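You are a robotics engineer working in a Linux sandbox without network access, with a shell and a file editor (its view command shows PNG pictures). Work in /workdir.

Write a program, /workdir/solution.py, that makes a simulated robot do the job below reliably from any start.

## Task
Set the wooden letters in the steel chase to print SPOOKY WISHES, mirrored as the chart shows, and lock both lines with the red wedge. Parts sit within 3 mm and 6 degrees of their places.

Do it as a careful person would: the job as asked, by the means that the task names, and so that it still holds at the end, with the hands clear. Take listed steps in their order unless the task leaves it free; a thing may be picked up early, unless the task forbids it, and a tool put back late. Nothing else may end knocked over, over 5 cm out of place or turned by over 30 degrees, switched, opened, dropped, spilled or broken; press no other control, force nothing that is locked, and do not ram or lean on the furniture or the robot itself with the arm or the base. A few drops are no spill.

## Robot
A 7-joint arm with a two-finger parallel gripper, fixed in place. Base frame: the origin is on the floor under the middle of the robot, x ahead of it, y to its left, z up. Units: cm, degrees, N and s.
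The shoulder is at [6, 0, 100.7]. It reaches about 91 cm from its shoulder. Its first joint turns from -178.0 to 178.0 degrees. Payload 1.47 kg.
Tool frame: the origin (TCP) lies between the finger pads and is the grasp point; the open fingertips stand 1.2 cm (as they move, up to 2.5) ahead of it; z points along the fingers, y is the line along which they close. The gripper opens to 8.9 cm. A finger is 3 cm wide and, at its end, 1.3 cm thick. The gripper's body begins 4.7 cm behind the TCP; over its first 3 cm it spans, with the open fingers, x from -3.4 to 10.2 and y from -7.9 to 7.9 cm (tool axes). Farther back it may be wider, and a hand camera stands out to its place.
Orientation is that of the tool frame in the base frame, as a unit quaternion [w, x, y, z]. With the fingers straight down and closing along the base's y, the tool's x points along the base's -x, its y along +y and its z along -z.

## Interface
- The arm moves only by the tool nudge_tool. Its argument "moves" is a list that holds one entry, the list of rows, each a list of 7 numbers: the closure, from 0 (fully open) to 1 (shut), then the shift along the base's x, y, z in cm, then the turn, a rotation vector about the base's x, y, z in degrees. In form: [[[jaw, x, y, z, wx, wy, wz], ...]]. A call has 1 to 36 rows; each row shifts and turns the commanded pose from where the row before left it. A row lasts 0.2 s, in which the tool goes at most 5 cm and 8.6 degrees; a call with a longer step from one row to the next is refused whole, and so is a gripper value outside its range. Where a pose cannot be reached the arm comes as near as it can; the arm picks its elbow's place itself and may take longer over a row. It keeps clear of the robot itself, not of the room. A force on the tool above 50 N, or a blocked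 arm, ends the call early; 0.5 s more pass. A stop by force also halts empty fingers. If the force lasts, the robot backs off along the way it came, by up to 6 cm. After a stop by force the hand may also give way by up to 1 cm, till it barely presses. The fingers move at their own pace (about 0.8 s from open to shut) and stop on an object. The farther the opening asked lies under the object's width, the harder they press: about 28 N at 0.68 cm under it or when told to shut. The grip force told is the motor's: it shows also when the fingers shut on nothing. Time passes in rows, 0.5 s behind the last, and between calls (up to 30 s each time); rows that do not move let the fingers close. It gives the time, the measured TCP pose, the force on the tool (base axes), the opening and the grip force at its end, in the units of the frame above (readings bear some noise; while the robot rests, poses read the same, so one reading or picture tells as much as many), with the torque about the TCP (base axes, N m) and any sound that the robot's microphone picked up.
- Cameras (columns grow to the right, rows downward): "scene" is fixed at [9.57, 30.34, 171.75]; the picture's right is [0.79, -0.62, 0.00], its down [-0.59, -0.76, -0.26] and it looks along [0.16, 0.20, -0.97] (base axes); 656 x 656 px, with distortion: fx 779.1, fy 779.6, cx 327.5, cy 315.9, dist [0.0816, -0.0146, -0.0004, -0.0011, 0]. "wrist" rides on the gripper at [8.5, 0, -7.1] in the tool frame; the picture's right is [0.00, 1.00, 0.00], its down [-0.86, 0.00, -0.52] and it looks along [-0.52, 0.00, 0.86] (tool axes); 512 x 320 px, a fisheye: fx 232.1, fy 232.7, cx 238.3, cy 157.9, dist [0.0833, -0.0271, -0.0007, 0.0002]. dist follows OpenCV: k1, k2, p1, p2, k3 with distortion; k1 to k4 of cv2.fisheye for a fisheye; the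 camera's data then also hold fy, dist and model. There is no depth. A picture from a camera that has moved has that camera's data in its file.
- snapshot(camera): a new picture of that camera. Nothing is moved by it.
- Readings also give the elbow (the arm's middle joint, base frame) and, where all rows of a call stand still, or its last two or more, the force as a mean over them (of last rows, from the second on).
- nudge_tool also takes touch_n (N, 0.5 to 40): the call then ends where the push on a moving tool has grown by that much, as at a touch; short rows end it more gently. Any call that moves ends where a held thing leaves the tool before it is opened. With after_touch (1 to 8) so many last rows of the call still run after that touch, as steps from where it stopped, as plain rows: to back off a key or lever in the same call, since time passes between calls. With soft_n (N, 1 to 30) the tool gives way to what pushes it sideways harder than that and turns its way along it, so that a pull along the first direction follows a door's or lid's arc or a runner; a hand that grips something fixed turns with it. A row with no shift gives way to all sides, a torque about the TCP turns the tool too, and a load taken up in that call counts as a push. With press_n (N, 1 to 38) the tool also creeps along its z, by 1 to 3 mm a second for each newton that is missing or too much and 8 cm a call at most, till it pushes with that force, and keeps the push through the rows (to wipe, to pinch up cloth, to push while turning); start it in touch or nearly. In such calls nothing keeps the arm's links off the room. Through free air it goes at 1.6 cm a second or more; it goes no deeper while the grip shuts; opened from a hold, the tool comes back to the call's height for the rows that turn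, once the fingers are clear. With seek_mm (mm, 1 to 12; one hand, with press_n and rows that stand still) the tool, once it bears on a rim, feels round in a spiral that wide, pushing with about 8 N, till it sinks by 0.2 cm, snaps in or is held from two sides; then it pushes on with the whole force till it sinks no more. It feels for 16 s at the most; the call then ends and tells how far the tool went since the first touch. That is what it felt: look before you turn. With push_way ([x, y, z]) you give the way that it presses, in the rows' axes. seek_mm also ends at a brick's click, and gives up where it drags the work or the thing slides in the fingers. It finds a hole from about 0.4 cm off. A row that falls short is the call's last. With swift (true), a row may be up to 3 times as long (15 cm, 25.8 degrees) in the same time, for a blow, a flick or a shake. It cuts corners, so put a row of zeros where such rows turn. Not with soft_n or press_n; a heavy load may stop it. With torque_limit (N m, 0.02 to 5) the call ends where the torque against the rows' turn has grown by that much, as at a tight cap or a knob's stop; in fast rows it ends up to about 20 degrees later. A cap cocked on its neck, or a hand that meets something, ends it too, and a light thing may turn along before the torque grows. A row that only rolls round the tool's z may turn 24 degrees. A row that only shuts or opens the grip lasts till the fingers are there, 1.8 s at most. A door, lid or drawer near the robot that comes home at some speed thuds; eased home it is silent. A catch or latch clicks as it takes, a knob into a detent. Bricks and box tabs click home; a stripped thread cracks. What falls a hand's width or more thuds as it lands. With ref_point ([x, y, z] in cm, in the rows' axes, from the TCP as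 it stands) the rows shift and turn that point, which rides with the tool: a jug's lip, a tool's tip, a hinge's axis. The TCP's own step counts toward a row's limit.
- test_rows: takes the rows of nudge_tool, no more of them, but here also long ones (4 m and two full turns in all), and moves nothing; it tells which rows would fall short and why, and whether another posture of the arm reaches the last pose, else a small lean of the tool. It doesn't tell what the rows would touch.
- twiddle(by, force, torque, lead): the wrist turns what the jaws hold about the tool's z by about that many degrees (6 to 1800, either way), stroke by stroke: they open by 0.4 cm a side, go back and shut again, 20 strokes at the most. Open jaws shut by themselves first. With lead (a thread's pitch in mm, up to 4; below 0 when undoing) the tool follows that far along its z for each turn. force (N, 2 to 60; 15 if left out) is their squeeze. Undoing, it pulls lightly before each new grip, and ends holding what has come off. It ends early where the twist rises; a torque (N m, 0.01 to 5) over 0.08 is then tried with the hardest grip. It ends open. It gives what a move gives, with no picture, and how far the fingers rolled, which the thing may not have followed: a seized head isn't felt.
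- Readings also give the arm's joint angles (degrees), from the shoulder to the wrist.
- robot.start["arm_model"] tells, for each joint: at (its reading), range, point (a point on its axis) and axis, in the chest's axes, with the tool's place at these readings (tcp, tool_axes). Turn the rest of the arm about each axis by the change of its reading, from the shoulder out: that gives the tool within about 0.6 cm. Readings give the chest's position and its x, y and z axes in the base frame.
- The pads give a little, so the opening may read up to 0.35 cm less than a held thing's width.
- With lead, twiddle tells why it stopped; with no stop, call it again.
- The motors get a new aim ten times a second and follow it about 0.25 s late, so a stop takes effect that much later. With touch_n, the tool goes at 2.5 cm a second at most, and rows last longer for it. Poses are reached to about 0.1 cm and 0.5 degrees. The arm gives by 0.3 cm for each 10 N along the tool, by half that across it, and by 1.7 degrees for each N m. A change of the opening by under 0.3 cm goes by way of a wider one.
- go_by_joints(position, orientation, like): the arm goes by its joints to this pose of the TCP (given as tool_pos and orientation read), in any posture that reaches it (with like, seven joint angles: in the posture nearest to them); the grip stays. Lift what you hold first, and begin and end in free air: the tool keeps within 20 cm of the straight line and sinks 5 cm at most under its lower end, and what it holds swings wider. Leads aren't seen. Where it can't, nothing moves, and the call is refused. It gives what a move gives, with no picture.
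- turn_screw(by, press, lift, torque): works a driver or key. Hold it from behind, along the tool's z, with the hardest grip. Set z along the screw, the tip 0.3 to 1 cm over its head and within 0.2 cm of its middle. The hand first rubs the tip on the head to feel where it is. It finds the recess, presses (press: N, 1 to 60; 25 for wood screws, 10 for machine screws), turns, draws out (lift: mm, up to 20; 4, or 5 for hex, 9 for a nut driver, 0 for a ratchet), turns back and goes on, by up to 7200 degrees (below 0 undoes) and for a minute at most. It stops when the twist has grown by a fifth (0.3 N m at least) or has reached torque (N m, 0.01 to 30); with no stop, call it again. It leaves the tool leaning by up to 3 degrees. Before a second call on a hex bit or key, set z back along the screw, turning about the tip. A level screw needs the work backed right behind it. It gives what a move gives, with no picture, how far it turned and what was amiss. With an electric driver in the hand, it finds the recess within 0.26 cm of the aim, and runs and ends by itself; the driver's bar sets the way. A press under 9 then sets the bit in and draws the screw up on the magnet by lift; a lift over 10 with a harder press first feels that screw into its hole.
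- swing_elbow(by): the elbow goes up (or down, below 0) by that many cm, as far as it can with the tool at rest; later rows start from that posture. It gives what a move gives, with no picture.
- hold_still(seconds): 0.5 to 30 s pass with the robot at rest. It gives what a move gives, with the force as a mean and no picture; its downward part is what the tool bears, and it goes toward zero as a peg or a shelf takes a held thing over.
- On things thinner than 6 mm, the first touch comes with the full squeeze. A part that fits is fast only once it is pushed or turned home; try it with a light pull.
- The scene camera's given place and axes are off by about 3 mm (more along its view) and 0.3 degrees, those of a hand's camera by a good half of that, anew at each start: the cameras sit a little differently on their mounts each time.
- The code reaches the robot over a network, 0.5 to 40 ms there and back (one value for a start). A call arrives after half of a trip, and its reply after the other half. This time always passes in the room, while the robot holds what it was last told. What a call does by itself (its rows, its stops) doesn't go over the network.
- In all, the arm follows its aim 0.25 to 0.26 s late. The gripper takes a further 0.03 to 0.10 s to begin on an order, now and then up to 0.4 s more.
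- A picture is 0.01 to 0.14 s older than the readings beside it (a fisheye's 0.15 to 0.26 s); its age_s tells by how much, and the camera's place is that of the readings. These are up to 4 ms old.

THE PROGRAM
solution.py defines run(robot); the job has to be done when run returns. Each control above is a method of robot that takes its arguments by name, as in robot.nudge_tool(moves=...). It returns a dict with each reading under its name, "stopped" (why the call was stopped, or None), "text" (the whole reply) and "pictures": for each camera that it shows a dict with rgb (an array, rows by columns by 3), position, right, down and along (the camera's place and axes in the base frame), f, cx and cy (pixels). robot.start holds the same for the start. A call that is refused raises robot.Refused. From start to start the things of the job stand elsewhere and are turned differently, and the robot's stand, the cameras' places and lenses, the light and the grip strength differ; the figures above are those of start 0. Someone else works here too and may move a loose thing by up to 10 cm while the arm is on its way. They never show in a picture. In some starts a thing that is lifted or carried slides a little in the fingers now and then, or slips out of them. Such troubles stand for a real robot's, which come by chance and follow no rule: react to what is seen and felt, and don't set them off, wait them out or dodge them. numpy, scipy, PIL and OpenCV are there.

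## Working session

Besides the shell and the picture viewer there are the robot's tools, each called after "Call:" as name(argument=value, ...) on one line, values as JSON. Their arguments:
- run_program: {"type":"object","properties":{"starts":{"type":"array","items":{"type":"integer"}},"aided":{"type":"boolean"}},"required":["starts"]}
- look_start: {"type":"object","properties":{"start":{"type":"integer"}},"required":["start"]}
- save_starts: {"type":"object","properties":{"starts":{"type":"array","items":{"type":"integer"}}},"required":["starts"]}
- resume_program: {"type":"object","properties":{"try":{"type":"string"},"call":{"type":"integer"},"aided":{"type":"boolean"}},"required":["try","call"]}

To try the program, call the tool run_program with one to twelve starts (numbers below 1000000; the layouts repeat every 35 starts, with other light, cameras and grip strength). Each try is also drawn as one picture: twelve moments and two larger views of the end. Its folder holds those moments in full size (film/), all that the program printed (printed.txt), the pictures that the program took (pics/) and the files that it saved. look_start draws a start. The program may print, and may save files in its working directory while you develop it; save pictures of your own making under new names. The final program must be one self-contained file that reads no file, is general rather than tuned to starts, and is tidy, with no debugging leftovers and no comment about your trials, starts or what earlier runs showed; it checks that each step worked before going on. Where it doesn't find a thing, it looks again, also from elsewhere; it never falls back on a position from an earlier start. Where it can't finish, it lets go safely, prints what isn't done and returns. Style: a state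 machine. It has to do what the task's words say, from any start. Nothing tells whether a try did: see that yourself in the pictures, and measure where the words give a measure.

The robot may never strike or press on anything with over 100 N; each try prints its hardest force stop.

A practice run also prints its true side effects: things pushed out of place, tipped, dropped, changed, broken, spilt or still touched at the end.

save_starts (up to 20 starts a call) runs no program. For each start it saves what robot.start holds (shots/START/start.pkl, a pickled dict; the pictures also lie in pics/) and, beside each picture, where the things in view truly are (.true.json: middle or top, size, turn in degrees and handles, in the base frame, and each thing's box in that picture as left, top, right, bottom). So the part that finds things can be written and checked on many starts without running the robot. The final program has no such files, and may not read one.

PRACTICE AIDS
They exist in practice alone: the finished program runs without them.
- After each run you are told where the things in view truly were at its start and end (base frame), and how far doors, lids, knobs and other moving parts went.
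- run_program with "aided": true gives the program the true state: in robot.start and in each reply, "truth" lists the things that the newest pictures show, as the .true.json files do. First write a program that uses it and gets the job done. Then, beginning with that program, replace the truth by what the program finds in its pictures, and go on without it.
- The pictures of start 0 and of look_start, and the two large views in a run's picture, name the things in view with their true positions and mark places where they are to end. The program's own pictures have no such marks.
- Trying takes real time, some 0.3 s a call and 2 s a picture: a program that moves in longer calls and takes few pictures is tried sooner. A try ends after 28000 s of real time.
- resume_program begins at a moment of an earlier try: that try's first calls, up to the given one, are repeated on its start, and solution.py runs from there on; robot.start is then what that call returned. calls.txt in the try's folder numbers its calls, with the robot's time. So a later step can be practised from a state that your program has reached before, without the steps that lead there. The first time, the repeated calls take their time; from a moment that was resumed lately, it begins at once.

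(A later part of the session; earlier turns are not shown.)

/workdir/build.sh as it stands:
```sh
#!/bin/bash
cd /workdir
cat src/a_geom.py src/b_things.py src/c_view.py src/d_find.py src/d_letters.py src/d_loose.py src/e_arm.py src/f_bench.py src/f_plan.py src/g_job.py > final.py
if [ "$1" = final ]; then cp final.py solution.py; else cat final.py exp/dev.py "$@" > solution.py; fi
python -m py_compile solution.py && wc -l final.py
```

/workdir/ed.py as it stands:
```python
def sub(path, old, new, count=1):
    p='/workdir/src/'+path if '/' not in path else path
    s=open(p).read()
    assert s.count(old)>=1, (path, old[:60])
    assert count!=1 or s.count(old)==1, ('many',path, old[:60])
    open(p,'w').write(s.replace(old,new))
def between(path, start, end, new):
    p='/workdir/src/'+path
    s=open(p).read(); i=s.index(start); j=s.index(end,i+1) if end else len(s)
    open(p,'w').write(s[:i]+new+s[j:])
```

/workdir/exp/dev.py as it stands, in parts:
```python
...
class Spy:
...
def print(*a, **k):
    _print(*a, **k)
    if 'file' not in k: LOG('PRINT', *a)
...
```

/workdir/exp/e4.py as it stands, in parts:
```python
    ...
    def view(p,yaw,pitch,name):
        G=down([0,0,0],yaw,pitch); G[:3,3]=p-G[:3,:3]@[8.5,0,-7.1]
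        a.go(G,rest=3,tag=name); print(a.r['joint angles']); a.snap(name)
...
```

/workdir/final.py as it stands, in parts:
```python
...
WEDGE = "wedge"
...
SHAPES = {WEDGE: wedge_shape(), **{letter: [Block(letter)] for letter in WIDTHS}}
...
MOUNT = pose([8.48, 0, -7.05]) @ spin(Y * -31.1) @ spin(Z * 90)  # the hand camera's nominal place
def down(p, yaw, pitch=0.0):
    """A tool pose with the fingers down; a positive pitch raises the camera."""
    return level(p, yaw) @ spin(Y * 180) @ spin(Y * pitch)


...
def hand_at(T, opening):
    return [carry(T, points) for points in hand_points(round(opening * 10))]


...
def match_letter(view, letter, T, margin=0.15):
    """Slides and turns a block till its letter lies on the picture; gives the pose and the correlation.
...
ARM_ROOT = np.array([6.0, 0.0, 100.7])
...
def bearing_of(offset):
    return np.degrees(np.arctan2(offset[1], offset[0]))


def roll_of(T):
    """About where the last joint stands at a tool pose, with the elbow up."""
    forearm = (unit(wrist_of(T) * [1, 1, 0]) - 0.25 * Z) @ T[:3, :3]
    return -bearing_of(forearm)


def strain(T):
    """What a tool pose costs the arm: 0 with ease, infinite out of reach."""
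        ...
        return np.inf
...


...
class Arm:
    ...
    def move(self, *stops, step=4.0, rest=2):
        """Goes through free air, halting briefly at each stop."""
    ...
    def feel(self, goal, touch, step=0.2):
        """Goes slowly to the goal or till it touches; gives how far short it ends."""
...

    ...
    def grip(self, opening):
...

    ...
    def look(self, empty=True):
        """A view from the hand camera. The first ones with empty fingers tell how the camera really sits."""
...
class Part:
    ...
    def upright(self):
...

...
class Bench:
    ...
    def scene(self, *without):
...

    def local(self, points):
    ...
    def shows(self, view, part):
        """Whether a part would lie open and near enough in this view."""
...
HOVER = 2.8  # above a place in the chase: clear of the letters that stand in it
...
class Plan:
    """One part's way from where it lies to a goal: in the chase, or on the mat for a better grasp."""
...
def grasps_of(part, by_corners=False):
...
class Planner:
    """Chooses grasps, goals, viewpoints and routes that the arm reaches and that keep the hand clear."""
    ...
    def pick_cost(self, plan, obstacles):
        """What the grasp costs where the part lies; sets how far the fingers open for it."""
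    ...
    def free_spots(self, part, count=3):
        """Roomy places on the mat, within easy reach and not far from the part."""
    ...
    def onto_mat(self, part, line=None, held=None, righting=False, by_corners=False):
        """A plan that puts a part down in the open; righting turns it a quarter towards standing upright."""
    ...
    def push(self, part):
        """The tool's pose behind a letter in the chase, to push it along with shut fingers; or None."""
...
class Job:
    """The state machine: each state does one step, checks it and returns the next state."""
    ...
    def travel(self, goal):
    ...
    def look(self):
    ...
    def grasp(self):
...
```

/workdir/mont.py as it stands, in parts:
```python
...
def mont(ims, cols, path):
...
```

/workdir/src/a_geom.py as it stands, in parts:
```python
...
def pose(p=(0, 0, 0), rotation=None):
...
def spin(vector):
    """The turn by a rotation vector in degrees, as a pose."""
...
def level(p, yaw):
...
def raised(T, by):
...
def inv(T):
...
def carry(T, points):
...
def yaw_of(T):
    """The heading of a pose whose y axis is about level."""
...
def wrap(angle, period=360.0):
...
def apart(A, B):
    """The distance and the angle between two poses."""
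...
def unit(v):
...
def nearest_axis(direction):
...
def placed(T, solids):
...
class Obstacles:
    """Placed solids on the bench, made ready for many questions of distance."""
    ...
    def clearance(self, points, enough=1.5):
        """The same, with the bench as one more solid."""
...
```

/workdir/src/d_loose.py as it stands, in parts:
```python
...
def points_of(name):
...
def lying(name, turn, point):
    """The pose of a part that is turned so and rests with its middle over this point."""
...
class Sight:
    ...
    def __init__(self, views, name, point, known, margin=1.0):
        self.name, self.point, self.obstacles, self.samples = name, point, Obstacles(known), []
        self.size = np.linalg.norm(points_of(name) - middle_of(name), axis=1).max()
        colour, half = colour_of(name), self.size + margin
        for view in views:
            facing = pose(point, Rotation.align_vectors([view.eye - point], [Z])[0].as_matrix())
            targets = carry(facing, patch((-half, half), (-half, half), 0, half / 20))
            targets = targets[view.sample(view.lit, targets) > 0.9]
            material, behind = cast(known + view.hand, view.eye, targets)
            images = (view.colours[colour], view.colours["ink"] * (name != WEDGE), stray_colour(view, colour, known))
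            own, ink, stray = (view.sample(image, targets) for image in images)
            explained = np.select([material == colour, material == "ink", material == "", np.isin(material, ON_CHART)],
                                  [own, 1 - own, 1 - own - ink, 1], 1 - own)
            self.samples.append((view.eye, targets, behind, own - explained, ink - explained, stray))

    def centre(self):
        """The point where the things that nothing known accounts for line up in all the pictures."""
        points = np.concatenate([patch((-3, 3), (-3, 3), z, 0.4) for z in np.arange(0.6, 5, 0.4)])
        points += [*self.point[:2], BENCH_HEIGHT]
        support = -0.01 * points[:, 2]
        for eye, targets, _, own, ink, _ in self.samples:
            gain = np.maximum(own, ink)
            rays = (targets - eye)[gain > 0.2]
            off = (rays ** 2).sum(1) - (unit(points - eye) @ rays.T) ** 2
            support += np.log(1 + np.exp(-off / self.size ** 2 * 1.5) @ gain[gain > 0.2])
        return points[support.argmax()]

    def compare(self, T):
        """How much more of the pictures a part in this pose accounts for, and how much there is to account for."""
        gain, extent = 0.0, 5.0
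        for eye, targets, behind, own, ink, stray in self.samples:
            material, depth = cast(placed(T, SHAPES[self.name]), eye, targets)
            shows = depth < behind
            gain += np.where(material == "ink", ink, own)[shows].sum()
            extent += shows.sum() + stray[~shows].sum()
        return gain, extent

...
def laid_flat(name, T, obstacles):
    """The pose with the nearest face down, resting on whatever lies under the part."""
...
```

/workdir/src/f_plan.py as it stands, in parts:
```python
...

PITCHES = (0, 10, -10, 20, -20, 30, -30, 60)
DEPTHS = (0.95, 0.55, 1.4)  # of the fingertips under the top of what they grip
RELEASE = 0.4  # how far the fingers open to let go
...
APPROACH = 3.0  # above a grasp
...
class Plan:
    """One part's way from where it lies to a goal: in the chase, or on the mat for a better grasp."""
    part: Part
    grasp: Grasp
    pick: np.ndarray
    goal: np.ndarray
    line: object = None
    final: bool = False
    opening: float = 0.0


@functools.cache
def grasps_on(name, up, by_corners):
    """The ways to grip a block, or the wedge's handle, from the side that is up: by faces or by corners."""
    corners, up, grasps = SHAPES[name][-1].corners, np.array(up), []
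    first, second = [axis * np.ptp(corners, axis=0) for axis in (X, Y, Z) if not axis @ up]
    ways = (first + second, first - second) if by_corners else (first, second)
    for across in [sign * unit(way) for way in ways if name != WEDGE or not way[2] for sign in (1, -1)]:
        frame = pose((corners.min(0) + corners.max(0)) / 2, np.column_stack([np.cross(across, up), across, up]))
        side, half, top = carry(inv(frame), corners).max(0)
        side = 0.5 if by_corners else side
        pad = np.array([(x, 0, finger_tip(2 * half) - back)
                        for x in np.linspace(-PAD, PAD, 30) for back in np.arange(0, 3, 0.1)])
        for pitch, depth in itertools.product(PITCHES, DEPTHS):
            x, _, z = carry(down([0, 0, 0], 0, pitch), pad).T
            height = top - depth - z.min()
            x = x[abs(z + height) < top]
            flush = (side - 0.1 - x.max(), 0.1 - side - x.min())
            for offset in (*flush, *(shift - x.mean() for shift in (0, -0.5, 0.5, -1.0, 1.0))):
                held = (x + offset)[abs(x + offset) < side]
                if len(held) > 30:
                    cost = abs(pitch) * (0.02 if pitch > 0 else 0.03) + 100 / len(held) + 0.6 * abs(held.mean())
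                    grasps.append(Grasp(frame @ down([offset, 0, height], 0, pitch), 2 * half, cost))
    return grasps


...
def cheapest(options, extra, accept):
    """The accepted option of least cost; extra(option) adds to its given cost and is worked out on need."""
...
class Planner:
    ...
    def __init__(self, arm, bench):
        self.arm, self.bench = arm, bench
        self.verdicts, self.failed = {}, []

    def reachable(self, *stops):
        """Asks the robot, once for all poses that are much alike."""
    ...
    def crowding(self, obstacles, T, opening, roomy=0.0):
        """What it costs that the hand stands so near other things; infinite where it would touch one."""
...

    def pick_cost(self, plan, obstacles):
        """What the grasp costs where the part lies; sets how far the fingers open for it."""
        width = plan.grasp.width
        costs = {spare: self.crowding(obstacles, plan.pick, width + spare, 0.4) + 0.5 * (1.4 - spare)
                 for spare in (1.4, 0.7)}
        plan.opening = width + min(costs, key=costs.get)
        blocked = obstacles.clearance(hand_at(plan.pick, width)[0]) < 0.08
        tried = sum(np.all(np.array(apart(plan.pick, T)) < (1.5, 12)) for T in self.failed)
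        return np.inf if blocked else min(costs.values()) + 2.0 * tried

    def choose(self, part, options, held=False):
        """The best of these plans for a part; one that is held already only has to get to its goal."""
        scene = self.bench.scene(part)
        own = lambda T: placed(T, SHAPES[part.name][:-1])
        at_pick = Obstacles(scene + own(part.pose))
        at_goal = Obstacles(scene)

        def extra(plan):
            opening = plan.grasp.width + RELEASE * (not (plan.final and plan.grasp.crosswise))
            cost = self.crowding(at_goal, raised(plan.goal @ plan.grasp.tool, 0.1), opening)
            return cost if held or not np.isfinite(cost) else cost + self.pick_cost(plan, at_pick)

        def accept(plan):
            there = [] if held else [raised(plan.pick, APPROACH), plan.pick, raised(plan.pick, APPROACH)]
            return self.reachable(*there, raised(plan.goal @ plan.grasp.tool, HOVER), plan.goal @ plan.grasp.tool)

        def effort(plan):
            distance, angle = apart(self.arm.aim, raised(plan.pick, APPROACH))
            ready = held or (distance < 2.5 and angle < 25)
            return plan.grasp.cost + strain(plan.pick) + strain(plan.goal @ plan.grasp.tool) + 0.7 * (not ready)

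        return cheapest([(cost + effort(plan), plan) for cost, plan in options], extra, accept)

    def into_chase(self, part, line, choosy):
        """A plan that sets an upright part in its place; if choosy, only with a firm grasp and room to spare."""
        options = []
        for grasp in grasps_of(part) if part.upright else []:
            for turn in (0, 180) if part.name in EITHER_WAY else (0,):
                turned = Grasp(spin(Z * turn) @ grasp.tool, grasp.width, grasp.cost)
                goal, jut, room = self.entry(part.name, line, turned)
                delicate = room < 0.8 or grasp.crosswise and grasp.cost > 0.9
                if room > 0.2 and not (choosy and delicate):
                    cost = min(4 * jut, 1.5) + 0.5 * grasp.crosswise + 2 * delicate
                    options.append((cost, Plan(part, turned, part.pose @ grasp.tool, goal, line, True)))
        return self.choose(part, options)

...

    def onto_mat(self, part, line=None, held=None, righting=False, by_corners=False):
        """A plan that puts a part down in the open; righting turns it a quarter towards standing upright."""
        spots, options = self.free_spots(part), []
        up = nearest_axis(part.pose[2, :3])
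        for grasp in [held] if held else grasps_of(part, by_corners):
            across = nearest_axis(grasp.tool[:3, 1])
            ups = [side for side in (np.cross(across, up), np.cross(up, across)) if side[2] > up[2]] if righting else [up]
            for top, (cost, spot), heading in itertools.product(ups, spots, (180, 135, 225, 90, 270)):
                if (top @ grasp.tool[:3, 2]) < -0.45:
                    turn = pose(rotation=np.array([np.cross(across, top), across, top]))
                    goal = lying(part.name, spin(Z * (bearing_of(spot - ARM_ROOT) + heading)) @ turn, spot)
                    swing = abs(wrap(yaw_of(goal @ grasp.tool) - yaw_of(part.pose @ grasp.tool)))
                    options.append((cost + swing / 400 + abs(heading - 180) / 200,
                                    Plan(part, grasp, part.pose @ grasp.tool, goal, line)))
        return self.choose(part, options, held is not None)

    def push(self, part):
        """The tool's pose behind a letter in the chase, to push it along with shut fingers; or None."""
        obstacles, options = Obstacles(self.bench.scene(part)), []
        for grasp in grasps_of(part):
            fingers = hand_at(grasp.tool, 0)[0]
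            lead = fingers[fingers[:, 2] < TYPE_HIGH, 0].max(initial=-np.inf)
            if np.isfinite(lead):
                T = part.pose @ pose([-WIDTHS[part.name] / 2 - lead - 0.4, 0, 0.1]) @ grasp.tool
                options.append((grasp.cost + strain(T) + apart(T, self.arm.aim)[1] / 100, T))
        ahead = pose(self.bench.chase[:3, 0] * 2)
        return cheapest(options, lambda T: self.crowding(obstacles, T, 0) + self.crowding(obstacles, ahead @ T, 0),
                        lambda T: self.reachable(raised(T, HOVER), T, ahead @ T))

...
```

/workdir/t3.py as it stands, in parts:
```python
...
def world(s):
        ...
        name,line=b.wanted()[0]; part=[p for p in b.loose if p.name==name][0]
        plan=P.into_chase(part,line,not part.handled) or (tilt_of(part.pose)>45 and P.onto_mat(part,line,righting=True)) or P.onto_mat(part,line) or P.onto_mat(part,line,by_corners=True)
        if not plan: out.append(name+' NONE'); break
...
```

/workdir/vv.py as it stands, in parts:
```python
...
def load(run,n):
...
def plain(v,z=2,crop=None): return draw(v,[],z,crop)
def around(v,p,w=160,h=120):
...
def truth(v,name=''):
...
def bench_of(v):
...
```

```bash
cd /workdir && grep -n "plan S" runs/019_start2/log.txt | head -12 | cut -c1-220; sed -n '/#75 /,+32p' runs/019_start2/log.txt | head -40 | cut -c1-170
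```

```text
27:  plan S [34.82  5.48 -0.  ] yaw 9.3 tilt 0 | G [-0.    0.    3.63] yaw -0.0 tilt 0.0 op 4.2 | goal [5.74 2.35 0.5 ] yaw 0.0 tilt 0 True cpu 0.7
36:  plan S [30.39  3.17 -0.  ] yaw 6.2 tilt 0 | G [0.   0.   3.65] yaw -90.0 tilt 0.0 op 3.2 | goal [5.74 2.35 0.5 ] yaw 0.0 tilt 0 True cpu 0.3
42:  plan S [30.29  3.17 -0.  ] yaw 6.8 tilt 0 | G [0.   0.   3.65] yaw -90.0 tilt 0.0 op 3.2 | goal [5.74 2.35 0.5 ] yaw 0.0 tilt 0 True cpu 1.6
67:  plan S [14.74  6.85  2.15] yaw 42.4 tilt 180 | G [ 1.02  0.   -1.03] yaw -180.0 tilt 180.0 op 3.5 | goal [23.5   3.5   2.15] yaw 96.1 tilt 180 False cpu 5.9
72:  plan S [14.71  6.76  2.15] yaw 40.5 tilt 180 | G [ 1.98  0.   -1.56] yaw -180.0 tilt 120.0 op 4.2 | goal [23.93  4.91  0.9 ] yaw -175.4 tilt 90 False cpu 3.2
77:  plan S [14.7   6.84  2.15] yaw 39.7 tilt 180 | G [ 1.98  0.   -1.56] yaw -180.0 tilt 120.0 op 4.2 | goal [23.93  4.91  0.9 ] yaw -175.4 tilt 90 False cpu 5.1
93:  plan S [24.03  4.94  0.9 ] yaw -175.4 tilt 90 | G [1.95 0.2  1.07] yaw -0.0 tilt 90.0 op 3.5 | goal [23.93  4.91  0.9 ] yaw -175.4 tilt 90 False cpu 3.7
98:  plan S [23.9   4.99  0.9 ] yaw -175.2 tilt 90 | G [1.95 0.2  1.07] yaw -0.0 tilt 90.0 op 3.5 | goal [23.93  4.91  0.9 ] yaw -175.4 tilt 90 False cpu 5.3
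113:  plan S [23.96  4.86  0.9 ] yaw -175.4 tilt 90 | G [1.95 0.2  1.07] yaw -0.0 tilt 90.0 op 3.5 | goal [23.93  4.91  0.9 ] yaw -175.4 tilt 90 False cpu 4.1
118:  plan S [23.93  4.87  0.9 ] yaw -175.2 tilt 90 | G [1.95 0.2  1.07] yaw -0.0 tilt 90.0 op 3.5 | goal [23.93  4.91  0.9 ] yaw -175.4 tilt 90 False cpu 5.9
133:  plan S [23.95  4.97  0.9 ] yaw -175.4 tilt 90 | G [1.95 0.2  1.07] yaw -0.0 tilt 90.0 op 3.5 | goal [23.93  4.91  0.9 ] yaw -175.4 tilt 90 False cpu 4.0
138:  plan S [23.92  5.    0.9 ] yaw -174.9 tilt 90 | G [1.95 0.2  1.07] yaw -0.0 tilt 90.0 op 3.5 | goal [23.93  4.91  0.9 ] yaw -175.4 tilt 90 False cpu 6.2
    #75 view 16 
  plan S [14.71  6.76  2.15] yaw 40.5 tilt 180 | G [ 1.98  0.   -1.56] yaw -180.0 tilt 120.0 op 4.2 | goal [23.93  4.91  0.9 ] yaw -175.4 tilt 90 False cpu 3.2
APPROACH S
    #77 154s n1  [14.07  6.06  6.19] yaw -137.9 tilt 180 F [ 0. -0.  0.] op 4.22 J [35 66 77]  
    #79 157s n13  [13.14  5.5   6.57] yaw -139.8 tilt 120 F [ 0. -1. -1.] op 4.22 J [ 10  67 128]  
    #80 view 17 
  plan S [14.7   6.84  2.15] yaw 39.7 tilt 180 | G [ 1.98  0.   -1.56] yaw -180.0 tilt 120.0 op 4.2 | goal [23.93  4.91  0.9 ] yaw -175.4 tilt 90 False cpu 5.1
GRASP S
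    #83 164s n6  [13.2   5.51  6.75] yaw -140.4 tilt 120 F [ 0. -0. -1.] op 4.22 J [ 10  68 128]  
    #84 166s n9 5 [13.13  5.65  3.9 ] yaw -140.4 tilt 120 F [-0. -0.  0.] op 4.22 J [  9  67 130]  
    #85 168s n1  [13.13  5.65  3.85] yaw -140.4 tilt 120 F [-0.  0.  0.] op 2.79 J [  9  67 130]  
    #86 170s n5  [13.15  5.55  6.75] yaw -140.5 tilt 120 F [-0. -0.  0.] op 2.79 J [  9  68 128]  
BRING S
    #88 178s n36  [22.45  4.82  5.72] yaw 4.5 tilt 150 F [ 1.  0. -1.] op 2.79 J [ 38  81 -53]  
    #89 178s n1  [22.45  4.82  5.75] yaw 4.6 tilt 150 F [-1.  0. -0.] op 2.79 J [ 38  81 -53]  
SET_DOWN S
    #90 179s n2  [22.45  4.82  5.75] yaw 4.6 tilt 150 F [0. 0. 0.] op 2.79 J [ 38  81 -53]  
    #91 183s n15 4 [22.47  4.8   2.87] yaw 4.6 tilt 150 F [ 0. -0.  1.] op 2.79 J [ 38  80 -51]  
RELEASE S
    #92 184s n1  [22.47  4.8   2.85] yaw 4.6 tilt 150 F [-1.  1. -0.] op 3.2 J [ 38  80 -51]  
    #93 186s n7  [22.36  4.87  5.94] yaw 4.6 tilt 150 F [-0. -0. -0.] op 3.2 J [ 39  82 -52]  
CHOOSE S
  plan S [24.03  4.94  0.9 ] yaw -175.4 tilt 90 | G [1.95 0.2  1.07] yaw -0.0 tilt 90.0 op 3.5 | goal [23.93  4.91  0.9 ] yaw -175.4 tilt 90 False cpu 3.7
APPROACH S
    #95 190s n1  [22.35  4.87  5.93] yaw 4.6 tilt 150 F [-1.  0. -0.] op 3.51 J [ 39  82 -52]  
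    #97 195s n21  [25.09  4.86  5.89] yaw -85.3 tilt 180 F [0. 0. 0.] op 3.51 J [42 62 19]  
    #98 view 18 
  plan S [23.9   4.99  0.9 ] yaw -175.2 tilt 90 | G [1.95 0.2  1.07] yaw -0.0 tilt 90.0 op 3.5 | goal [23.93  4.91  0.9 ] yaw -175.4 tilt 90 False cpu 5.3
GRASP S
    #101 202s n4  [25.06  4.89  5.99] yaw -85.3 tilt 180 F [0. 0. 0.] op 3.51 J [42 62 19]  
    #102 204s n9 5 [24.93  4.79  2.9 ] yaw -85.3 tilt 180 F [ 0.  1. -0.] op 3.51 J [40 59 20]  
    #103 206s n1  [24.93  4.79  2.89] yaw -85.3 tilt 180 F [-0. -1.  0.] op 2.32 J [40 59 20]  
    #104 207s n5  [25.03  4.81  5.82] yaw -85.3 tilt 180 F [ 0.  0. -0.] op 2.32 J [41 62 19]  
```

```bash
cd /workdir && grep -c "test" runs/019_start2/log.txt; cat > t.py <<'EOF'
from vv import *
from types import SimpleNamespace as NS
v=load('019_start2',19); b=bench_of(v); part=[p for p in b.loose if not p.upright][0]
arm=NS(aim=v.tool,opening=4.,can_reach=lambda st:True); P=Planner(arm,b)
print(part.name,b.local(part.middle),part.pose[2,:3],P.free_spots(part))
plan=P.onto_mat(part,None,righting=True); print(plan and np.degrees(np.arcsin(plan.pick[2,0])))
up = nearest_axis(part.pose[2, :3]); print(up, tuple(up))
c=Counter()
for g in grasps_of(part):
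    across = nearest_axis(g.tool[:3, 1])
    for top in [side for side in (np.cross(across, up), np.cross(up, across)) if side[2] > up[2]]:
        if top@g.tool[:3,2]<-.45:
            pk=part.pose@g.tool; pl=Plan(part,g,pk,pk)
            c[round(np.degrees(np.arcsin(pk[2,0]))),round(strain(pk),1),round(roll_of(pk)),np.isfinite(P.pick_cost(pl,Obstacles(b.scene(part))))]+=1
print(c)
EOF
python t.py
```

```text
0
S [25.03  4.94  0.9 ] [1. 0. 0.] [(np.float64(1.3170784661078696), array([47.62, 49.05, 75.  ])), (np.float64(1.8236561547994936), array([43.38, 49.05, 75.  ])), (np.float64(2.130643936090062), array([50.81, 43.75, 75.  ]))]
None
[1. 0. 0.] (np.float64(1.0), np.float64(0.0), np.float64(0.0))
Counter({(-30, np.float64(0.0), 73, np.True_): 11, (30, np.float64(0.0), -107, np.True_): 11, (60, np.float64(0.0), -112, np.True_): 11, (-30, np.float64(0.0), 74, np.True_): 8, (30, np.float64(0.0), -106, np.True_): 8, (60, np.float64(0.0), -112, np.False_): 7, (60, np.float64(0.0), -111, np.False_): 1})
```

```bash
cd /workdir && cat >> t.py <<'EOF'
O=Obstacles(b.scene(part))
cap=[]
P.choose=lambda part,options,held: cap.extend(options)
P.onto_mat(part,None,righting=True)
c=Counter()
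for cost,pl in cap:
    T=pl.goal@pl.grasp.tool; f,bd=hand_at(raised(T,.1),pl.grasp.width+.4)
    c[round(np.degrees(np.arcsin(pl.pick[2,0]))),np.isfinite(strain(T)),round(O.clearance(f),1),O.clearance(bd)>.3, np.isfinite(P.pick_cost(pl,O))]+=1
print(*[(k[0],bool(k[1]),float(k[2]),bool(k[3]),bool(k[4]),n) for k,n in sorted(c.items()) if k[1] and k[4]])
EOF
python t.py | tail -1
```

```text
(-30, True, -2.0, False, True, 15) (-30, True, -1.9, False, True, 15) (-30, True, -1.7, False, True, 15) (-30, True, -1.5, False, True, 30) (-30, True, -1.4, False, True, 15) (-30, True, -1.2, False, True, 30) (-30, True, -1.1, False, True, 3) (-30, True, -1.0, False, True, 23) (-30, True, -0.9, False, True, 37) (-30, True, -0.8, False, True, 20) (-30, True, -0.7, False, True, 22) (-30, True, -0.6, False, True, 5) (-30, True, -0.5, False, True, 16) (-30, True, -0.4, False, True, 10) (-30, True, -0.3, False, True, 7) (-30, True, -0.2, False, True, 3) (-30, True, -0.1, False, True, 1) (-30, True, -0.0, False, True, 12) (-30, True, 0.1, False, True, 6) (30, True, -2.0, False, True, 6) (30, True, -1.9, False, True, 6) (30, True, -1.7, False, True, 6) (30, True, -1.5, False, True, 12) (30, True, -1.4, False, True, 6) (30, True, -1.2, False, True, 12) (30, True, -1.0, False, True, 7) (30, True, -0.9, False, True, 13) (30, True, -0.8, False, True, 7) (30, True, -0.7, False, True, 11) (30, True, -0.6, False, True, 2) (30, True, -0.5, False, True, 6) (30, True, -0.4, False, True, 6) (30, True, -0.3, False, True, 2) (30, True, -0.2, False, True, 2) (30, True, -0.1, False, True, 1) (30, True, -0.0, False, True, 6) (30, True, 0.1, False, True, 3) (60, True, -1.7, False, True, 5) (60, True, -1.7, True, True, 1) (60, True, -1.2, False, True, 5) (60, True, -1.2, True, True, 1) (60, True, -1.0, False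, True, 12) (60, True, -0.9, False, True, 6) (60, True, -0.9, True, True, 1) (60, True, -0.8, False, True, 5) (60, True, -0.8, True, True, 2) (60, True, -0.7, False, True, 5) (60, True, -0.7, True, True, 2) (60, True, -0.5, False, True, 4) (60, True, -0.5, True, True, 2) (60, True, -0.4, False, True, 2) (60, True, -0.3, False, True, 1) (60, True, -0.2, False, True, 2) (60, True, -0.2, True, True, 6) (60, True, -0.0, False, True, 1) (60, True, -0.0, True, True, 3)
```

```bash
cd /workdir && n=$(grep -n "#225 " runs/019_start5/log.txt | head -1 | cut -d: -f1); sed -n "$n,+75p" runs/019_start5/log.txt | cut -c1-135 | sed 's/ J \[.*\]//' | grep -v "^[A-Z]" | head -60
```

```text
    #225 view 36 
  slack 0.06
  plan K [32.41  8.93 -0.  ] yaw -72.3 tilt 0 | G [ 0.   -0.    3.65] yaw 90.0 tilt 0.0 op 3.7 | goal [-3.87  2.35  0.5 ] yaw 0.0 tilt 
    #227 461s n1  [0.86 2.34 7.45] yaw -0.2 tilt 120 F [ 1. -0.  1.] op 3.69  
    #229 465s n15  [32.45  8.85  6.73] yaw 17.5 tilt 180 F [-0.  1. -0.] op 3.69  
    #230 view 37 
      read_block 0.95 K [32.51  8.84 -0.  ] yaw -72.3 tilt 0 flip 0.140
  plan K [32.51  8.84 -0.  ] yaw -72.3 tilt 0 | G [ 0.   -0.    3.65] yaw 90.0 tilt 0.0 op 3.7 | goal [-3.87  2.35  0.5 ] yaw 0.0 tilt 
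    #233 468s n6  [32.56  8.8   6.71] yaw 17.5 tilt 180 F [-1.  0. -0.] op 3.69  
    #234 470s n9 5 [32.61  8.73  3.81] yaw 17.5 tilt 180 F [ 0. -0.  0.] op 3.69  
    #235 472s n1  [32.61  8.73  3.8 ] yaw 17.5 tilt 180 F [ 0.  0. -0.] op 2.29  
    #236 473s n5  [32.58  8.69  6.83] yaw 17.5 tilt 180 F [-1.  0. -1.] op 2.29  
    #238 477s n17  [-3.82  2.18  6.9 ] yaw 90.0 tilt 180 F [ 0.  1. -0.] op 2.23  
    #239 view 38 
    #240 478s n2  [-3.76  2.32  7.11] yaw 89.9 tilt 180 F [ 1. -0. -0.] op 2.23  
    #241 481s n14 3 [-3.88  2.42  5.14] yaw 89.9 tilt 180 F [ 0.  2. -1.] op 2.23 stopped in row 11: the force on th
    #242 499s n1  [-3.72  2.51  4.54] yaw 89.6 tilt 179 F [-3. -1.  7.] op 2.23  
    #243 500s n4 4 [-3.75  2.47  4.55] yaw 89.6 tilt 180 F [ 0. -0.  0.] op 2.23 stopped in row 4: the force on the 
    #244 502s n1  [-3.73  2.49  4.54] yaw 89.6 tilt 180 F [ 1.  0. -0.] op 2.64  
    #245 503s n7  [-3.86  2.51  7.45] yaw 89.6 tilt 180 F [ 1. -1. -0.] op 2.64  
    #246 view 39 
  slack 1.76
    #247 505s n1  [-3.91  2.45  7.44] yaw 89.6 tilt 180 F [-1.  0.  1.] op 0.01  
    #250 507s n6  [-6.71  2.1   7.01] yaw 90.0 tilt 180 F [-1. -1.  0.] op 0.01  
    #251 509s n8 4 [-6.86  2.19  4.4 ] yaw 90.0 tilt 180 F [0. 1. 0.] op 0.01  
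    #252 513s n19 5 [-4.19  2.08  4.42] yaw 90.1 tilt 180 F [-4.  1.  0.] op 0.01  
    #253 514s n2  [-4.31  2.05  4.35] yaw 90.0 tilt 180 F [-2.  0. -0.] op 0.01  
    #254 516s n5  [-4.4   2.23  7.04] yaw 90.0 tilt 180 F [-1. -1.  1.] op 0.01  
    #255 517s n1  [-4.4   2.25  7.03] yaw 90.0 tilt 180 F [-0.  0. -0.] op 4.97  
    #256 view 40 
    #259 522s n21  [ 4.21  2.35 12.95] yaw 0.1 tilt 158 F [-0.  0. -1.] op 4.97  
    #260 view 41 
  slack 0.67
    #261 524s n1  [ 4.23  2.28 12.95] yaw -0.0 tilt 158 F [-0.  0. -1.] op 0.0  
    #264 530s n21  [-5.6   2.5   7.18] yaw 90.0 tilt 180 F [-0. -0. -0.] op 0.0  
    #265 532s n9 4 [-5.79  2.6   4.3 ] yaw 90.0 tilt 180 F [ 0. -0.  1.] op 0.0  
    #266 535s n12 5 [-4.16  2.45  4.41] yaw 89.9 tilt 180 F [-3. -1.  2.] op 0.0  
    #267 536s n2  [-4.3   2.4   4.26] yaw 90.0 tilt 180 F [-1.  0.  0.] op 0.0  
    #268 537s n5  [-4.1   2.5   7.09] yaw 90.0 tilt 180 F [ 0. -1.  2.] op 0.0  
    #269 538s n1  [-4.09  2.5   7.08] yaw 90.0 tilt 180 F [-0. -0.  0.] op 5.04  
    #270 view 42 
    #273 543s n20  [ 5.5   2.43 12.92] yaw -0.2 tilt 158 F [0. 0. 0.] op 5.04  
    #274 view 43 
  slack 0.46
    #275 545s n1  [ 5.55  2.58 12.92] yaw 0.1 tilt 158 F [-0.  1. -0.] op 0.0  
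    #278 550s n20  [-5.26  2.24  7.02] yaw 90.1 tilt 180 F [-1.  1. -0.] op 0.0  
    #279 552s n8 4 [-5.46  2.41  4.31] yaw 90.1 tilt 180 F [-0.  0.  1.] op 0.0  
    #280 555s n10 5 [-4.31  2.51  4.49] yaw 90.1 tilt 180 F [-3. -0.  1.] op 0.0  
    #281 556s n2  [-4.2   2.37  4.33] yaw 90.1 tilt 180 F [-1. -0.  1.] op 0.0  
    #282 558s n5  [-4.34  2.35  7.2 ] yaw 90.1 tilt 180 F [-0. -0. -0.] op 0.0  
    #283 559s n1  [-4.33  2.36  7.21] yaw 90.1 tilt 180 F [-1.  0.  1.] op 4.95  
    #284 view 44 
    #285 563s n20  [ 5.42  2.45 12.9 ] yaw 0.0 tilt 158 F [-1.  0.  1.] op 4.95  
    #286 view 45 
  slack 0.29
  plan Y [10.21  8.54  0.  ] yaw 155.8 tilt 0 | G [0.12 0.   3.55] yaw -180.0 tilt 20.0 op 4.2 | goal [16.  5.  0.] yaw 114.2 tilt 0 Fa
    #288 571s n1  [ 5.45  2.47 12.9 ] yaw 0.1 tilt 158 F [-1.  0. -0.] op 4.16  
    #290 574s n10  [10.02  8.69  6.69] yaw -24.2 tilt 160 F [-1. -0. -1.] op 4.16  
    #291 view 46 
      read_block 0.97 Y [10.04  8.53  0.  ] yaw 156.4 tilt 0 flip 0.409
```

```bash
cd /workdir && cat > t.py <<'EOF'
from vv import *
ims=[]
for n in (39,40,41,44,45):
    v=load('019_start5',n); C=v.c['chase']; b=bench_of(v)
    print(n,[(p.name,round(b.local(p.pose[:3,3])[0],2)) for p in b.lines[0]],[(x['name'][-1],b.local(x['centre']).round(2),x['tilt']) for x in truth(v,'letter') if abs(b.local(x['centre'])[0])<8][:9])
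    p=b.lines[0][-1]; T,s=match_letter(v,'K',p.pose,-.05); print('   ',b.local(T[:3,3]),round(s,2))
    ims.append(plain(v,3,around(v,carry(C,[-1,2.35,2.8]),200,130)))
mont(ims,2,'m.png')
EOF
python t.py
```

```text
39 [('S', np.float64(6.03)), ('P', np.float64(4.22)), ('O', np.float64(2.18)), ('O', np.float64(-0.01)), ('K', np.float64(-3.77))] [('k', array([4.29, 2.36, 1.7 ]), 0), ('k', array([2.24, 2.43, 1.7 ]), 0), ('k', array([0.12, 2.29, 1.7 ]), 0), ('k', array([-3.84,  2.43,  1.7 ]), 0), ('k', array([6.13, 2.36, 1.7 ]), 0)]
    [-3.86  2.43  0.5 ] 0.94
40 [('S', np.float64(6.03)), ('P', np.float64(4.22)), ('O', np.float64(2.18)), ('O', np.float64(0.01)), ('K', np.float64(-2.14))] [('k', array([4.24, 2.29, 1.7 ]), 0), ('k', array([2.19, 2.36, 1.7 ]), 0), ('k', array([0.07, 2.23, 1.7 ]), 0), ('k', array([-2.83,  2.3 ,  1.7 ]), 0), ('k', array([6.08, 2.29, 1.7 ]), 0)]
    [-2.54  2.38  0.5 ] 0.48
41 [('S', np.float64(6.03)), ('P', np.float64(4.22)), ('O', np.float64(2.18)), ('O', np.float64(0.01)), ('K', np.float64(-2.15))] [('k', array([4.3 , 2.32, 1.7 ]), 0), ('k', array([2.25, 2.39, 1.7 ]), 0), ('k', array([0.12, 2.24, 1.7 ]), 0), ('k', array([-2.77,  2.31,  1.7 ]), 0), ('k', array([6.14, 2.33, 1.7 ]), 0)]
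    [-2.83  2.44  0.5 ] 0.97
44 [('S', np.float64(6.03)), ('P', np.float64(4.22)), ('O', np.float64(2.18)), ('O', np.float64(0.11)), ('K', np.float64(-2.15))] [('k', array([4.3 , 2.39, 1.7 ]), 0), ('k', array([2.25, 2.32, 1.7 ]), 0), ('k', array([0.13, 2.31, 1.7 ]), 0), ('k', array([-2.35,  2.38,  1.7 ]), 0), ('k', array([6.14, 2.39, 1.7 ]), 0)]
    [-2.4   2.55  0.5 ] 0.93
45 [('S', np.float64(6.03)), ('P', np.float64(4.22)), ('O', np.float64(2.18)), ('O', np.float64(0.11)), ('K', np.float64(-2.44))] [('k', array([4.26, 2.25, 1.7 ]), 0), ('k', array([2.21, 2.18, 1.7 ]), 0), ('k', array([0.09, 2.18, 1.7 ]), 0), ('k', array([-2.38,  2.26,  1.7 ]), 0), ('k', array([6.1 , 2.25, 1.7 ]), 0)]
    [-2.49  2.36  0.5 ] 0.97
```

View /workdir/m.png

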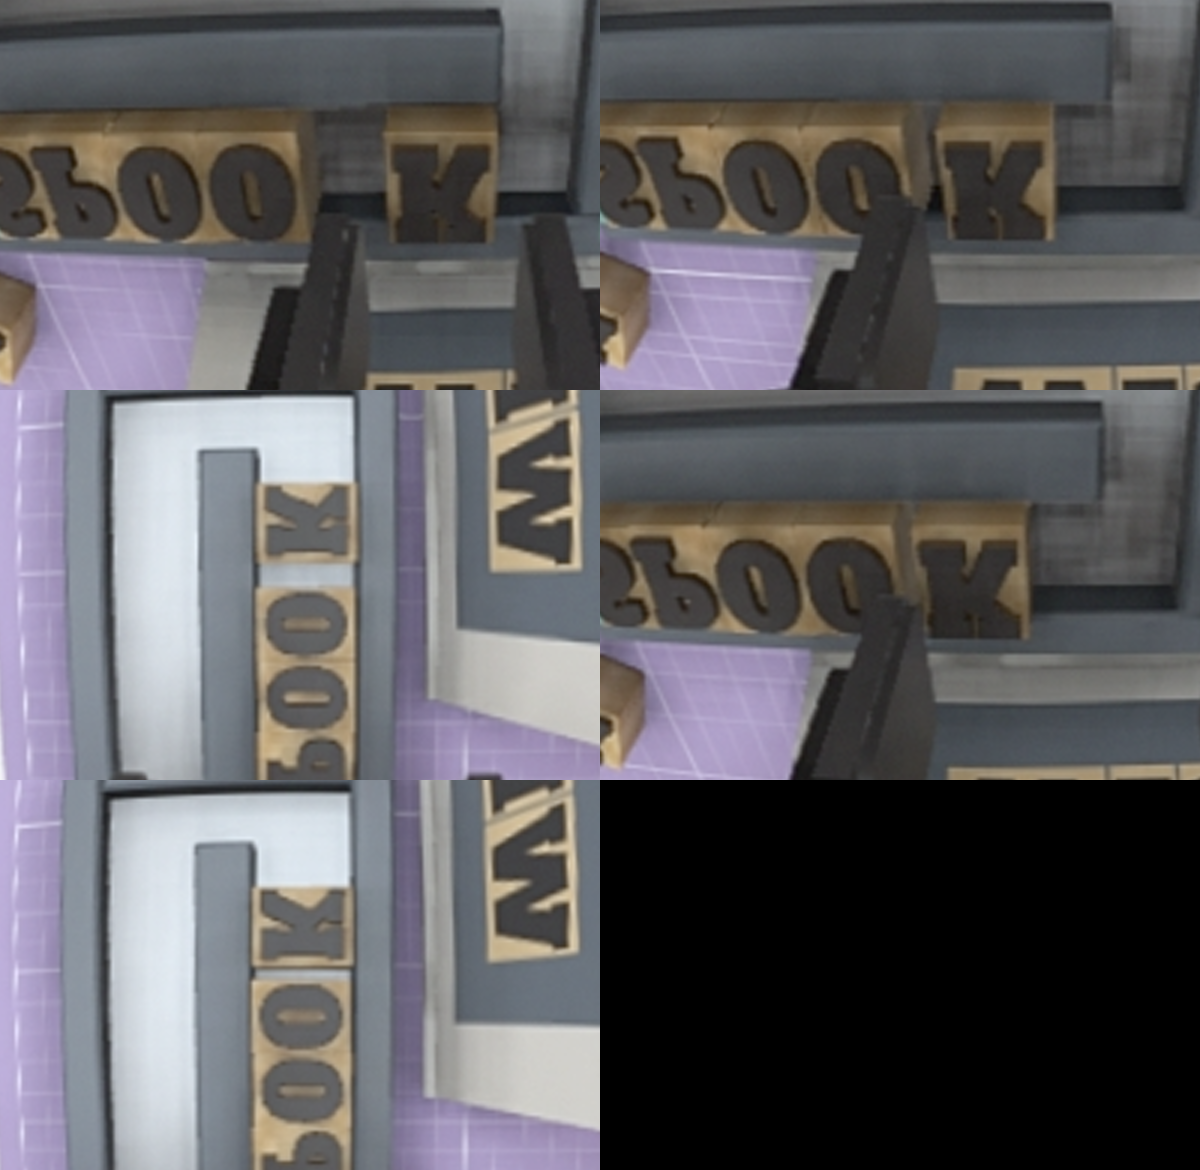

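```bash
cd /workdir && cat > mkstate.py <<'EOF'
# mkstate.py run view  -> prints python code that restores the bench of that view
import sys,pickle,base64
c=pickle.load(open(f'runs/{sys.argv[1]}/v{int(sys.argv[2]):03d}.pkl','rb'))
d={k:c[k] for k in ('chase','chart','holder','loose','lines','plan','camera','tool')}
def L(x):
    if hasattr(x,'tolist'): return x.round(5).tolist() if x.ndim else float(x)
    if isinstance(x,(list,tuple)): return [L(y) for y in x]
    if isinstance(x,dict): return {k:L(y) for k,y in x.items()}
    return x
print('_S =',L(d))
print('''def _restore(robot):
    global _J
    _J = J = Job(Spy(robot)); b = J.bench; A = lambda x: None if x is None else pose(np.array(x)[:3, 3], Rotation.from_matrix(np.array(x)[:3, :3]).as_matrix())
    b.chase, b.chart, b.holder = A(_S['chase']), A(_S['chart']), A(_S['holder']); P = lambda q: Part(q[0], A(q[1]), q[2])
    b.loose = [P(q) for q in _S['loose']]; b.lines = tuple([P(q) for q in l] for l in _S['lines'])
    J.arm.mount_errors = [(inv(A(_S['tool'])) @ A(_S['camera']) @ inv(MOUNT))[:3, 3]] * 12
    return J''')
EOF
python mkstate.py 019_start5 39 > exp/state.py; cat > exp/push.py <<'EOF'
def run(robot):
    J = _restore(robot); arm, b = J.arm, J.bench; part = b.lines[0][-1]; along = b.chase[:3, 0]
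    def show(tag):
        arm.look(); t = J.robot.truth; t = t.get('things', t) if isinstance(t, dict) else t
        print(tag, b.local(arm.tool[:3, 3]), (arm.force @ b.chase[:3, :3]).round(1), [(b.local(np.array(x['centre']))[[0, 2]] - [b.local(np.array(y['centre']))[0] for y in t if 'letter p' in y['name']][0] * np.array([1, 0]) + [4.21, 0], x['tilt']) for x in t if 'letter k' in x['name']])
    show('start'); arm.grip(0); behind = J.planner.push(part); J.travel(raised(behind, HOVER)); arm.feel(behind, 4, .35); show('down')
    for k in range(3):
        arm.feel(pose(along * 0.7) @ arm.aim, 5, 0.15); show('push')
    arm.feel(pose(along * 0.9) @ arm.aim, 5, 0.15); show('end')
    arm.move(pose(-along * 0.3) @ arm.aim, rest=0); show('back .3')
    arm.move(pose(-along * 0.5) @ arm.aim, rest=0); show('back .8')
    arm.move(raised(arm.aim, HOVER), step=0.8, rest=0); show('up')
EOF
./build.sh exp/state.py exp/push.py; sed -n 244,247p runs/019_start5/calls.txt | cut -c1-150
```

```text
1745 final.py
244 501.5 s nudge_tool
245 503.4 s nudge_tool
246 503.4 s snapshot
247 504.7 s nudge_tool
```

Call:
resume_program(try="019_start5", call=246, aided=true)

```text
start 5: the program crashed; ended at 498 s after 0 calls; force stops 0; side effects: none; picture: runs/020_start5/film.png
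truly, at the start (base frame, cm): letter s block middle [34.6, 65.0, 76.2], turned 17.0 degrees; letter p block middle [18.8, 48.1, 76.2], turned 61.0 degrees; letter o block middle [15.4, 51.8, 76.2], turned 69.0 degrees; letter o block middle [48.9, 44.9, 76.2], turned -108.0 degrees; letter k block middle [41.5, 46.5, 76.2], turned -118.0 degrees; letter y block middle [25.5, 62.1, 76.2], turned 112.0 degrees; letter w block middle [35.6, 29.5, 76.2], turned -157.0 degrees; letter i block middle [50.4, 39.5, 76.2], turned -123.0 degrees; letter s block middle [32.9, 35.0, 76.2], turned -173.0 degrees; letter h block middle [33.4, 55.6, 76.2], turned 176.0 degrees; letter e block middle [42.7, 32.2, 76.2], turned -54.0 degrees; letter s block middle [26.7, 50.8, 76.2], turned -95.0 degrees; locking wedge middle [35.1, 42.2, 77.0], turned -146.0 degrees; pen pot middle [44.9, 64.0, 79.9], turned 135.0 degrees; desk lamp middle [63.9, 63.2, 97.8], turned 135.0 degrees; desk lamp switch middle [55.5, 61.4, 77.2], slid to -0.0 (shut 0.0, open 0.2)
truly, at the end (base frame, cm): letter s block middle [34.6, 65.0, 76.2], turned 17.0 degrees; letter p block middle [16.2, 62.5, 76.7], turned -45.0 degrees; letter o block middle [15.3, 51.6, 76.2], turned 65.0 degrees; letter o block middle [48.9, 44.9, 76.2], turned -108.0 degrees; letter k block middle [41.5, 46.5, 76.2], turned -118.0 degrees; letter y block middle [25.5, 62.1, 76.2], turned 112.0 degrees; letter w block middle [35.6, 29.5, 76.2], turned -157.0 degrees; letter s block middle [17.2, 54.0, 75.9], turned -27.0 degrees; letter h block middle [33.4, 55.6, 76.2], turned 176.0 degrees; letter e block middle [42.7, 32.2, 76.2], turned -54.0 degrees; letter s block middle [18.2, 60.5, 76.7], turned -45.0 degrees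; locking wedge middle [35.1, 42.2, 77.0], turned -146.0 degrees; type chart middle [12.1, 77.8, 83.1], turned -44.0 degrees; mounted word stamp middle [35.2, 89.4, 76.1], turned 177.0 degrees; pen pot middle [44.9, 64.0, 79.9], turned 135.0 degrees; slate brush cap middle [36.4, 92.7, 75.6], turned -95.0 degrees
truly, parts that move: desk lamp switch slides from 0 (shut) to 2 (open) mm: -0 at the start, -0 to -0 on the way, -0 at the end
Traceback (most recent call last):
  File "solution.py", line 1828, in run
    J = _restore(robot); arm, b = J.arm, J.bench; part = b.lines[0][-1]; along = b.chase[:3, 0]
  File "solution.py", line 1822, in _restore
    _J = J = Job(Spy(robot)); b = J.bench; A = lambda x: None if x is None else pose(np.array(x)[:3, 3], Rotation.from_matrix(np.array(x)[:3, :3]).as_matrix())
             ~~~^^^^^^^^^^^^
  File "solution.py", line 1391, in __init__
    self.robot, self.arm, self.bench = robot, Arm(robot), Bench()
                                              ~~~^^^^^^^
  File "solution.py", line 905, in __init__
    self.note(robot.start)
    ~~~~~~~~~^^^^^^^^^^^^^
  File "solution.py", line 911, in note
    w, *vector = reply["orientation"]
                 ~~~~~^^^^^^^^^^^^^^^
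KeyError: 'orientation'
```

```bash
cd /workdir && cp -r src src_019 && cat > t.py <<'EOF'
from ed import *
# ---- planner
sub('f_plan.py','PITCHES = (0, 10, -10, 20, -20, 30, -30, 60)','PITCHES = (0, 10, -10, 20, -20, 30, -30, 45, 60)')
sub('f_plan.py','''        for pitch, depth in itertools.product(PITCHES, DEPTHS):
''','''        depths = DEPTHS if up[2] > 0 else (*DEPTHS, 2 * top - 0.6, 2 * top - 0.25)
        for pitch, depth in itertools.product(PITCHES, depths):
''')
sub('f_plan.py','''            for offset in (*flush, *(shift - x.mean() for shift in (0, -0.5, 0.5, -1.0, 1.0))):
''','''            for offset in (*flush, *np.linspace(-1, 1, 5 if up[2] > 0 else 9) - x.mean()):
''')
between('f_plan.py','    def pick_cost(self','    def into_chase','''    def pick_cost(self, plan, obstacles):
        """What the grasp costs where the part lies, and how far the fingers had best open for it."""
        width = plan.grasp.width
        if obstacles.clearance(hand_at(plan.pick, width)[0]) < 0.08:
            return np.inf, width
        tried = 2.0 * sum(np.all(np.array(apart(plan.pick, T)) < (1.5, 12)) for T in self.failed)
        return min((self.crowding(obstacles, plan.pick, width + spare, 0.4) + 0.5 * (1.4 - spare) + tried, width + spare)
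                   for spare in (1.4, 0.7))

    def choose(self, part, options, held=False):
        """The best of these plans for a part; one that is held already only has to get to its goal."""
        scene, picks = self.bench.scene(part), {}
        at_pick, at_goal = Obstacles(scene + placed(part.pose, SHAPES[part.name][:-1])), Obstacles(scene)

        def extra(plan):
            key = plan.pick.tobytes()
            if key not in picks:
                picks[key] = (0.0, plan.grasp.width) if held else self.pick_cost(plan, at_pick)
            cost, plan.opening = picks[key]
            opening = plan.grasp.width + RELEASE * (not (plan.final and plan.grasp.crosswise))
            return cost + self.crowding(at_goal, raised(plan.place, 0.1), opening) if np.isfinite(cost) else cost

        def accept(plan):
            there = [] if held else [raised(plan.pick, APPROACH), plan.pick, raised(plan.pick, APPROACH)]
            return self.reachable(*there, raised(plan.place, HOVER), plan.place)

        def effort(plan):
            ready = held or plan.starts_at(self.arm.aim)
            return plan.grasp.cost + (0 if held else strain(plan.pick)) + strain(plan.place) + 0.7 * (not ready)

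        return cheapest([(cost + effort(plan), plan) for cost, plan in options], extra, accept)

''')
sub('f_plan.py','''    opening: float = 0.0

''','''    opening: float = 0.0

    @property
    def place(self):
        """The tool's pose with the part at its goal."""
        return self.goal @ self.grasp.tool

    def starts_at(self, tool):
        distance, angle = apart(tool, raised(self.pick, APPROACH))
        return distance < 2.5 and angle < 25

''')
sub('f_plan.py','if room > 0.2 and not','if room > 0.15 and not')
sub('f_plan.py','''for T in self.failed)
        cost[room''','''for T in self.used)
        cost[room''')
sub('f_plan.py','self.verdicts, self.failed = {}, []','self.verdicts, self.failed, self.used = {}, [], []')
between('f_plan.py','    def onto_mat','    def push','''    def onto_mat(self, part, held=None, righting=False, by_corners=False):
        """A plan that puts a part down in the open; righting turns it a quarter towards standing upright.

        A block may be let go a little short of that quarter: it sinks onto its face by itself.
        """
        spots, options = self.free_spots(part), []
        up, shortfalls = nearest_axis(part.pose[2, :3]), (0,) if part.name == WEDGE else (0, 0.27)
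        for grasp in [held] if held else grasps_of(part, by_corners):
            across, pick = nearest_axis(grasp.tool[:3, 1]), part.pose @ grasp.tool
            sides = [side for side in (np.cross(across, up), np.cross(up, across)) if side[2] > up[2]]
            for top in [unit(side + short * up) for side in sides for short in shortfalls] if righting else [up]:
                turn = pose(rotation=np.array([np.cross(across, top), across, top]))
                place = lying(part.name, turn, np.zeros(3)) @ grasp.tool
                lowest = min(points[:, 2].min() for points in hand_at(place, grasp.width))
                for (cost, spot), heading in itertools.product(spots if lowest > 0.05 else [], range(90, 271, 45)):
                    goal = level(spot, bearing_of(spot - ARM_ROOT) + heading) @ place @ inv(grasp.tool)
                    swing = abs(wrap(yaw_of(goal @ grasp.tool) - yaw_of(pick)))
                    cost += swing / 400 + abs(heading - 180) / 200 + 2 * max(0.0, 0.3 - lowest)
                    options.append((cost, Plan(part, grasp, pick, goal)))
        return self.choose(part, options, held is not None)

''')
# ---- likeness
sub('d_loose.py','''            self.samples.append((view.eye, targets, behind, own - explained, ink - explained, stray))''',
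'''            open_ = np.maximum(1 - explained, 0.4)
            self.samples.append((view.eye, targets, behind, own - explained, ink - explained, open_, stray))''')
sub('d_loose.py','for eye, targets, _, own, ink, _ in self.samples','for eye, targets, _, own, ink, *_ in self.samples')
sub('d_loose.py','for eye, targets, behind, own, ink, stray in','for eye, targets, behind, own, ink, open_, stray in')
sub('d_loose.py','extent += shows.sum() + stray[~shows].sum()','extent += np.where(shows, open_, stray).sum()')
EOF
python t.py && sed -i 's/P.onto_mat(part,line,righting=True)/P.onto_mat(part,righting=True)/; s/P.onto_mat(part,line)/P.onto_mat(part)/; s/P.onto_mat(part,line,by_corners=True)/P.onto_mat(part,by_corners=True)/' t3.py && cat > t11.py <<'EOF'
from t3 import *
rng=np.random.default_rng(0)
def fake(b): return NS(aim=b.chase@down([20,0,20],270,22),opening=4.,can_reach=lambda st:True)
for s in map(int,sys.argv[1:]):
  out=[]; t0=time.time(); n=0
  for k in range(14):
    b=world(s); part=[p for p in b.loose if p.name!=WEDGE][k%12]; others=Obstacles(b.scene(part)); up=[X,-X,Y,-Y,-Z][k%5]
    while True:
        turn=spin(Z*rng.uniform(0,360))@pose(rotation=Rotation.align_vectors([Z],[up])[0].as_matrix())
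        part.pose=lying(part.name,turn,carry(b.chase,[rng.uniform(8,30),rng.uniform(-4,9),0]))
        if others.distance(carry(part.pose,points_of(part.name)))>.05: break
    P=Planner(fake(b),b); seq=part.name+':'
    for _ in range(6):
        if part.upright: break
        plan=P.onto_mat(part,righting=True); r=bool(plan); plan=plan or P.onto_mat(part) or P.onto_mat(part,by_corners=True); n+=1
        if not plan: seq+='NONE'; break
        seq+='(%d>%d)'%tuple(round(np.degrees(np.arcsin(T[2,0]))) for T in (plan.pick,plan.place)) if r else 'm'
        part.pose=laid_flat(part.name,plan.goal,Obstacles([])); P.used.append(plan.goal)
    out.append(seq)
  print(s,*out,'%.1f s/plan'%((time.time()-t0)/n))
EOF
python t11.py 5 2 15 22
```

```text
5 S:(-30>45) P:(-10>65) O:(-10>65) O:(-10>65) K:(-10>65)(-10>65) Y:m(-10>65) W:(-10>65) I:(60>-15) S:(45>-30) H:(-10>65)(-10>65) E:(-10>65) S:(-10>65) S:(-10>65) P:(60>-15) 2.3 s/planTraceback (most recent call last):
  File "/workdir/t11.py", line 7, in <module>
    b=world(s); part=[p for p in b.loose if p.name!=WEDGE][k%12]; others=Obstacles(b.scene(part)); up=[X,-X,Y,-Y,-Z][k%5]
  File "/workdir/t3.py", line 5, in world
    C,K,H,Tw=W[s]; b=Bench(); b.chase,b.chart,b.holder=C,K,H
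             ~^^^
KeyError: 2
```

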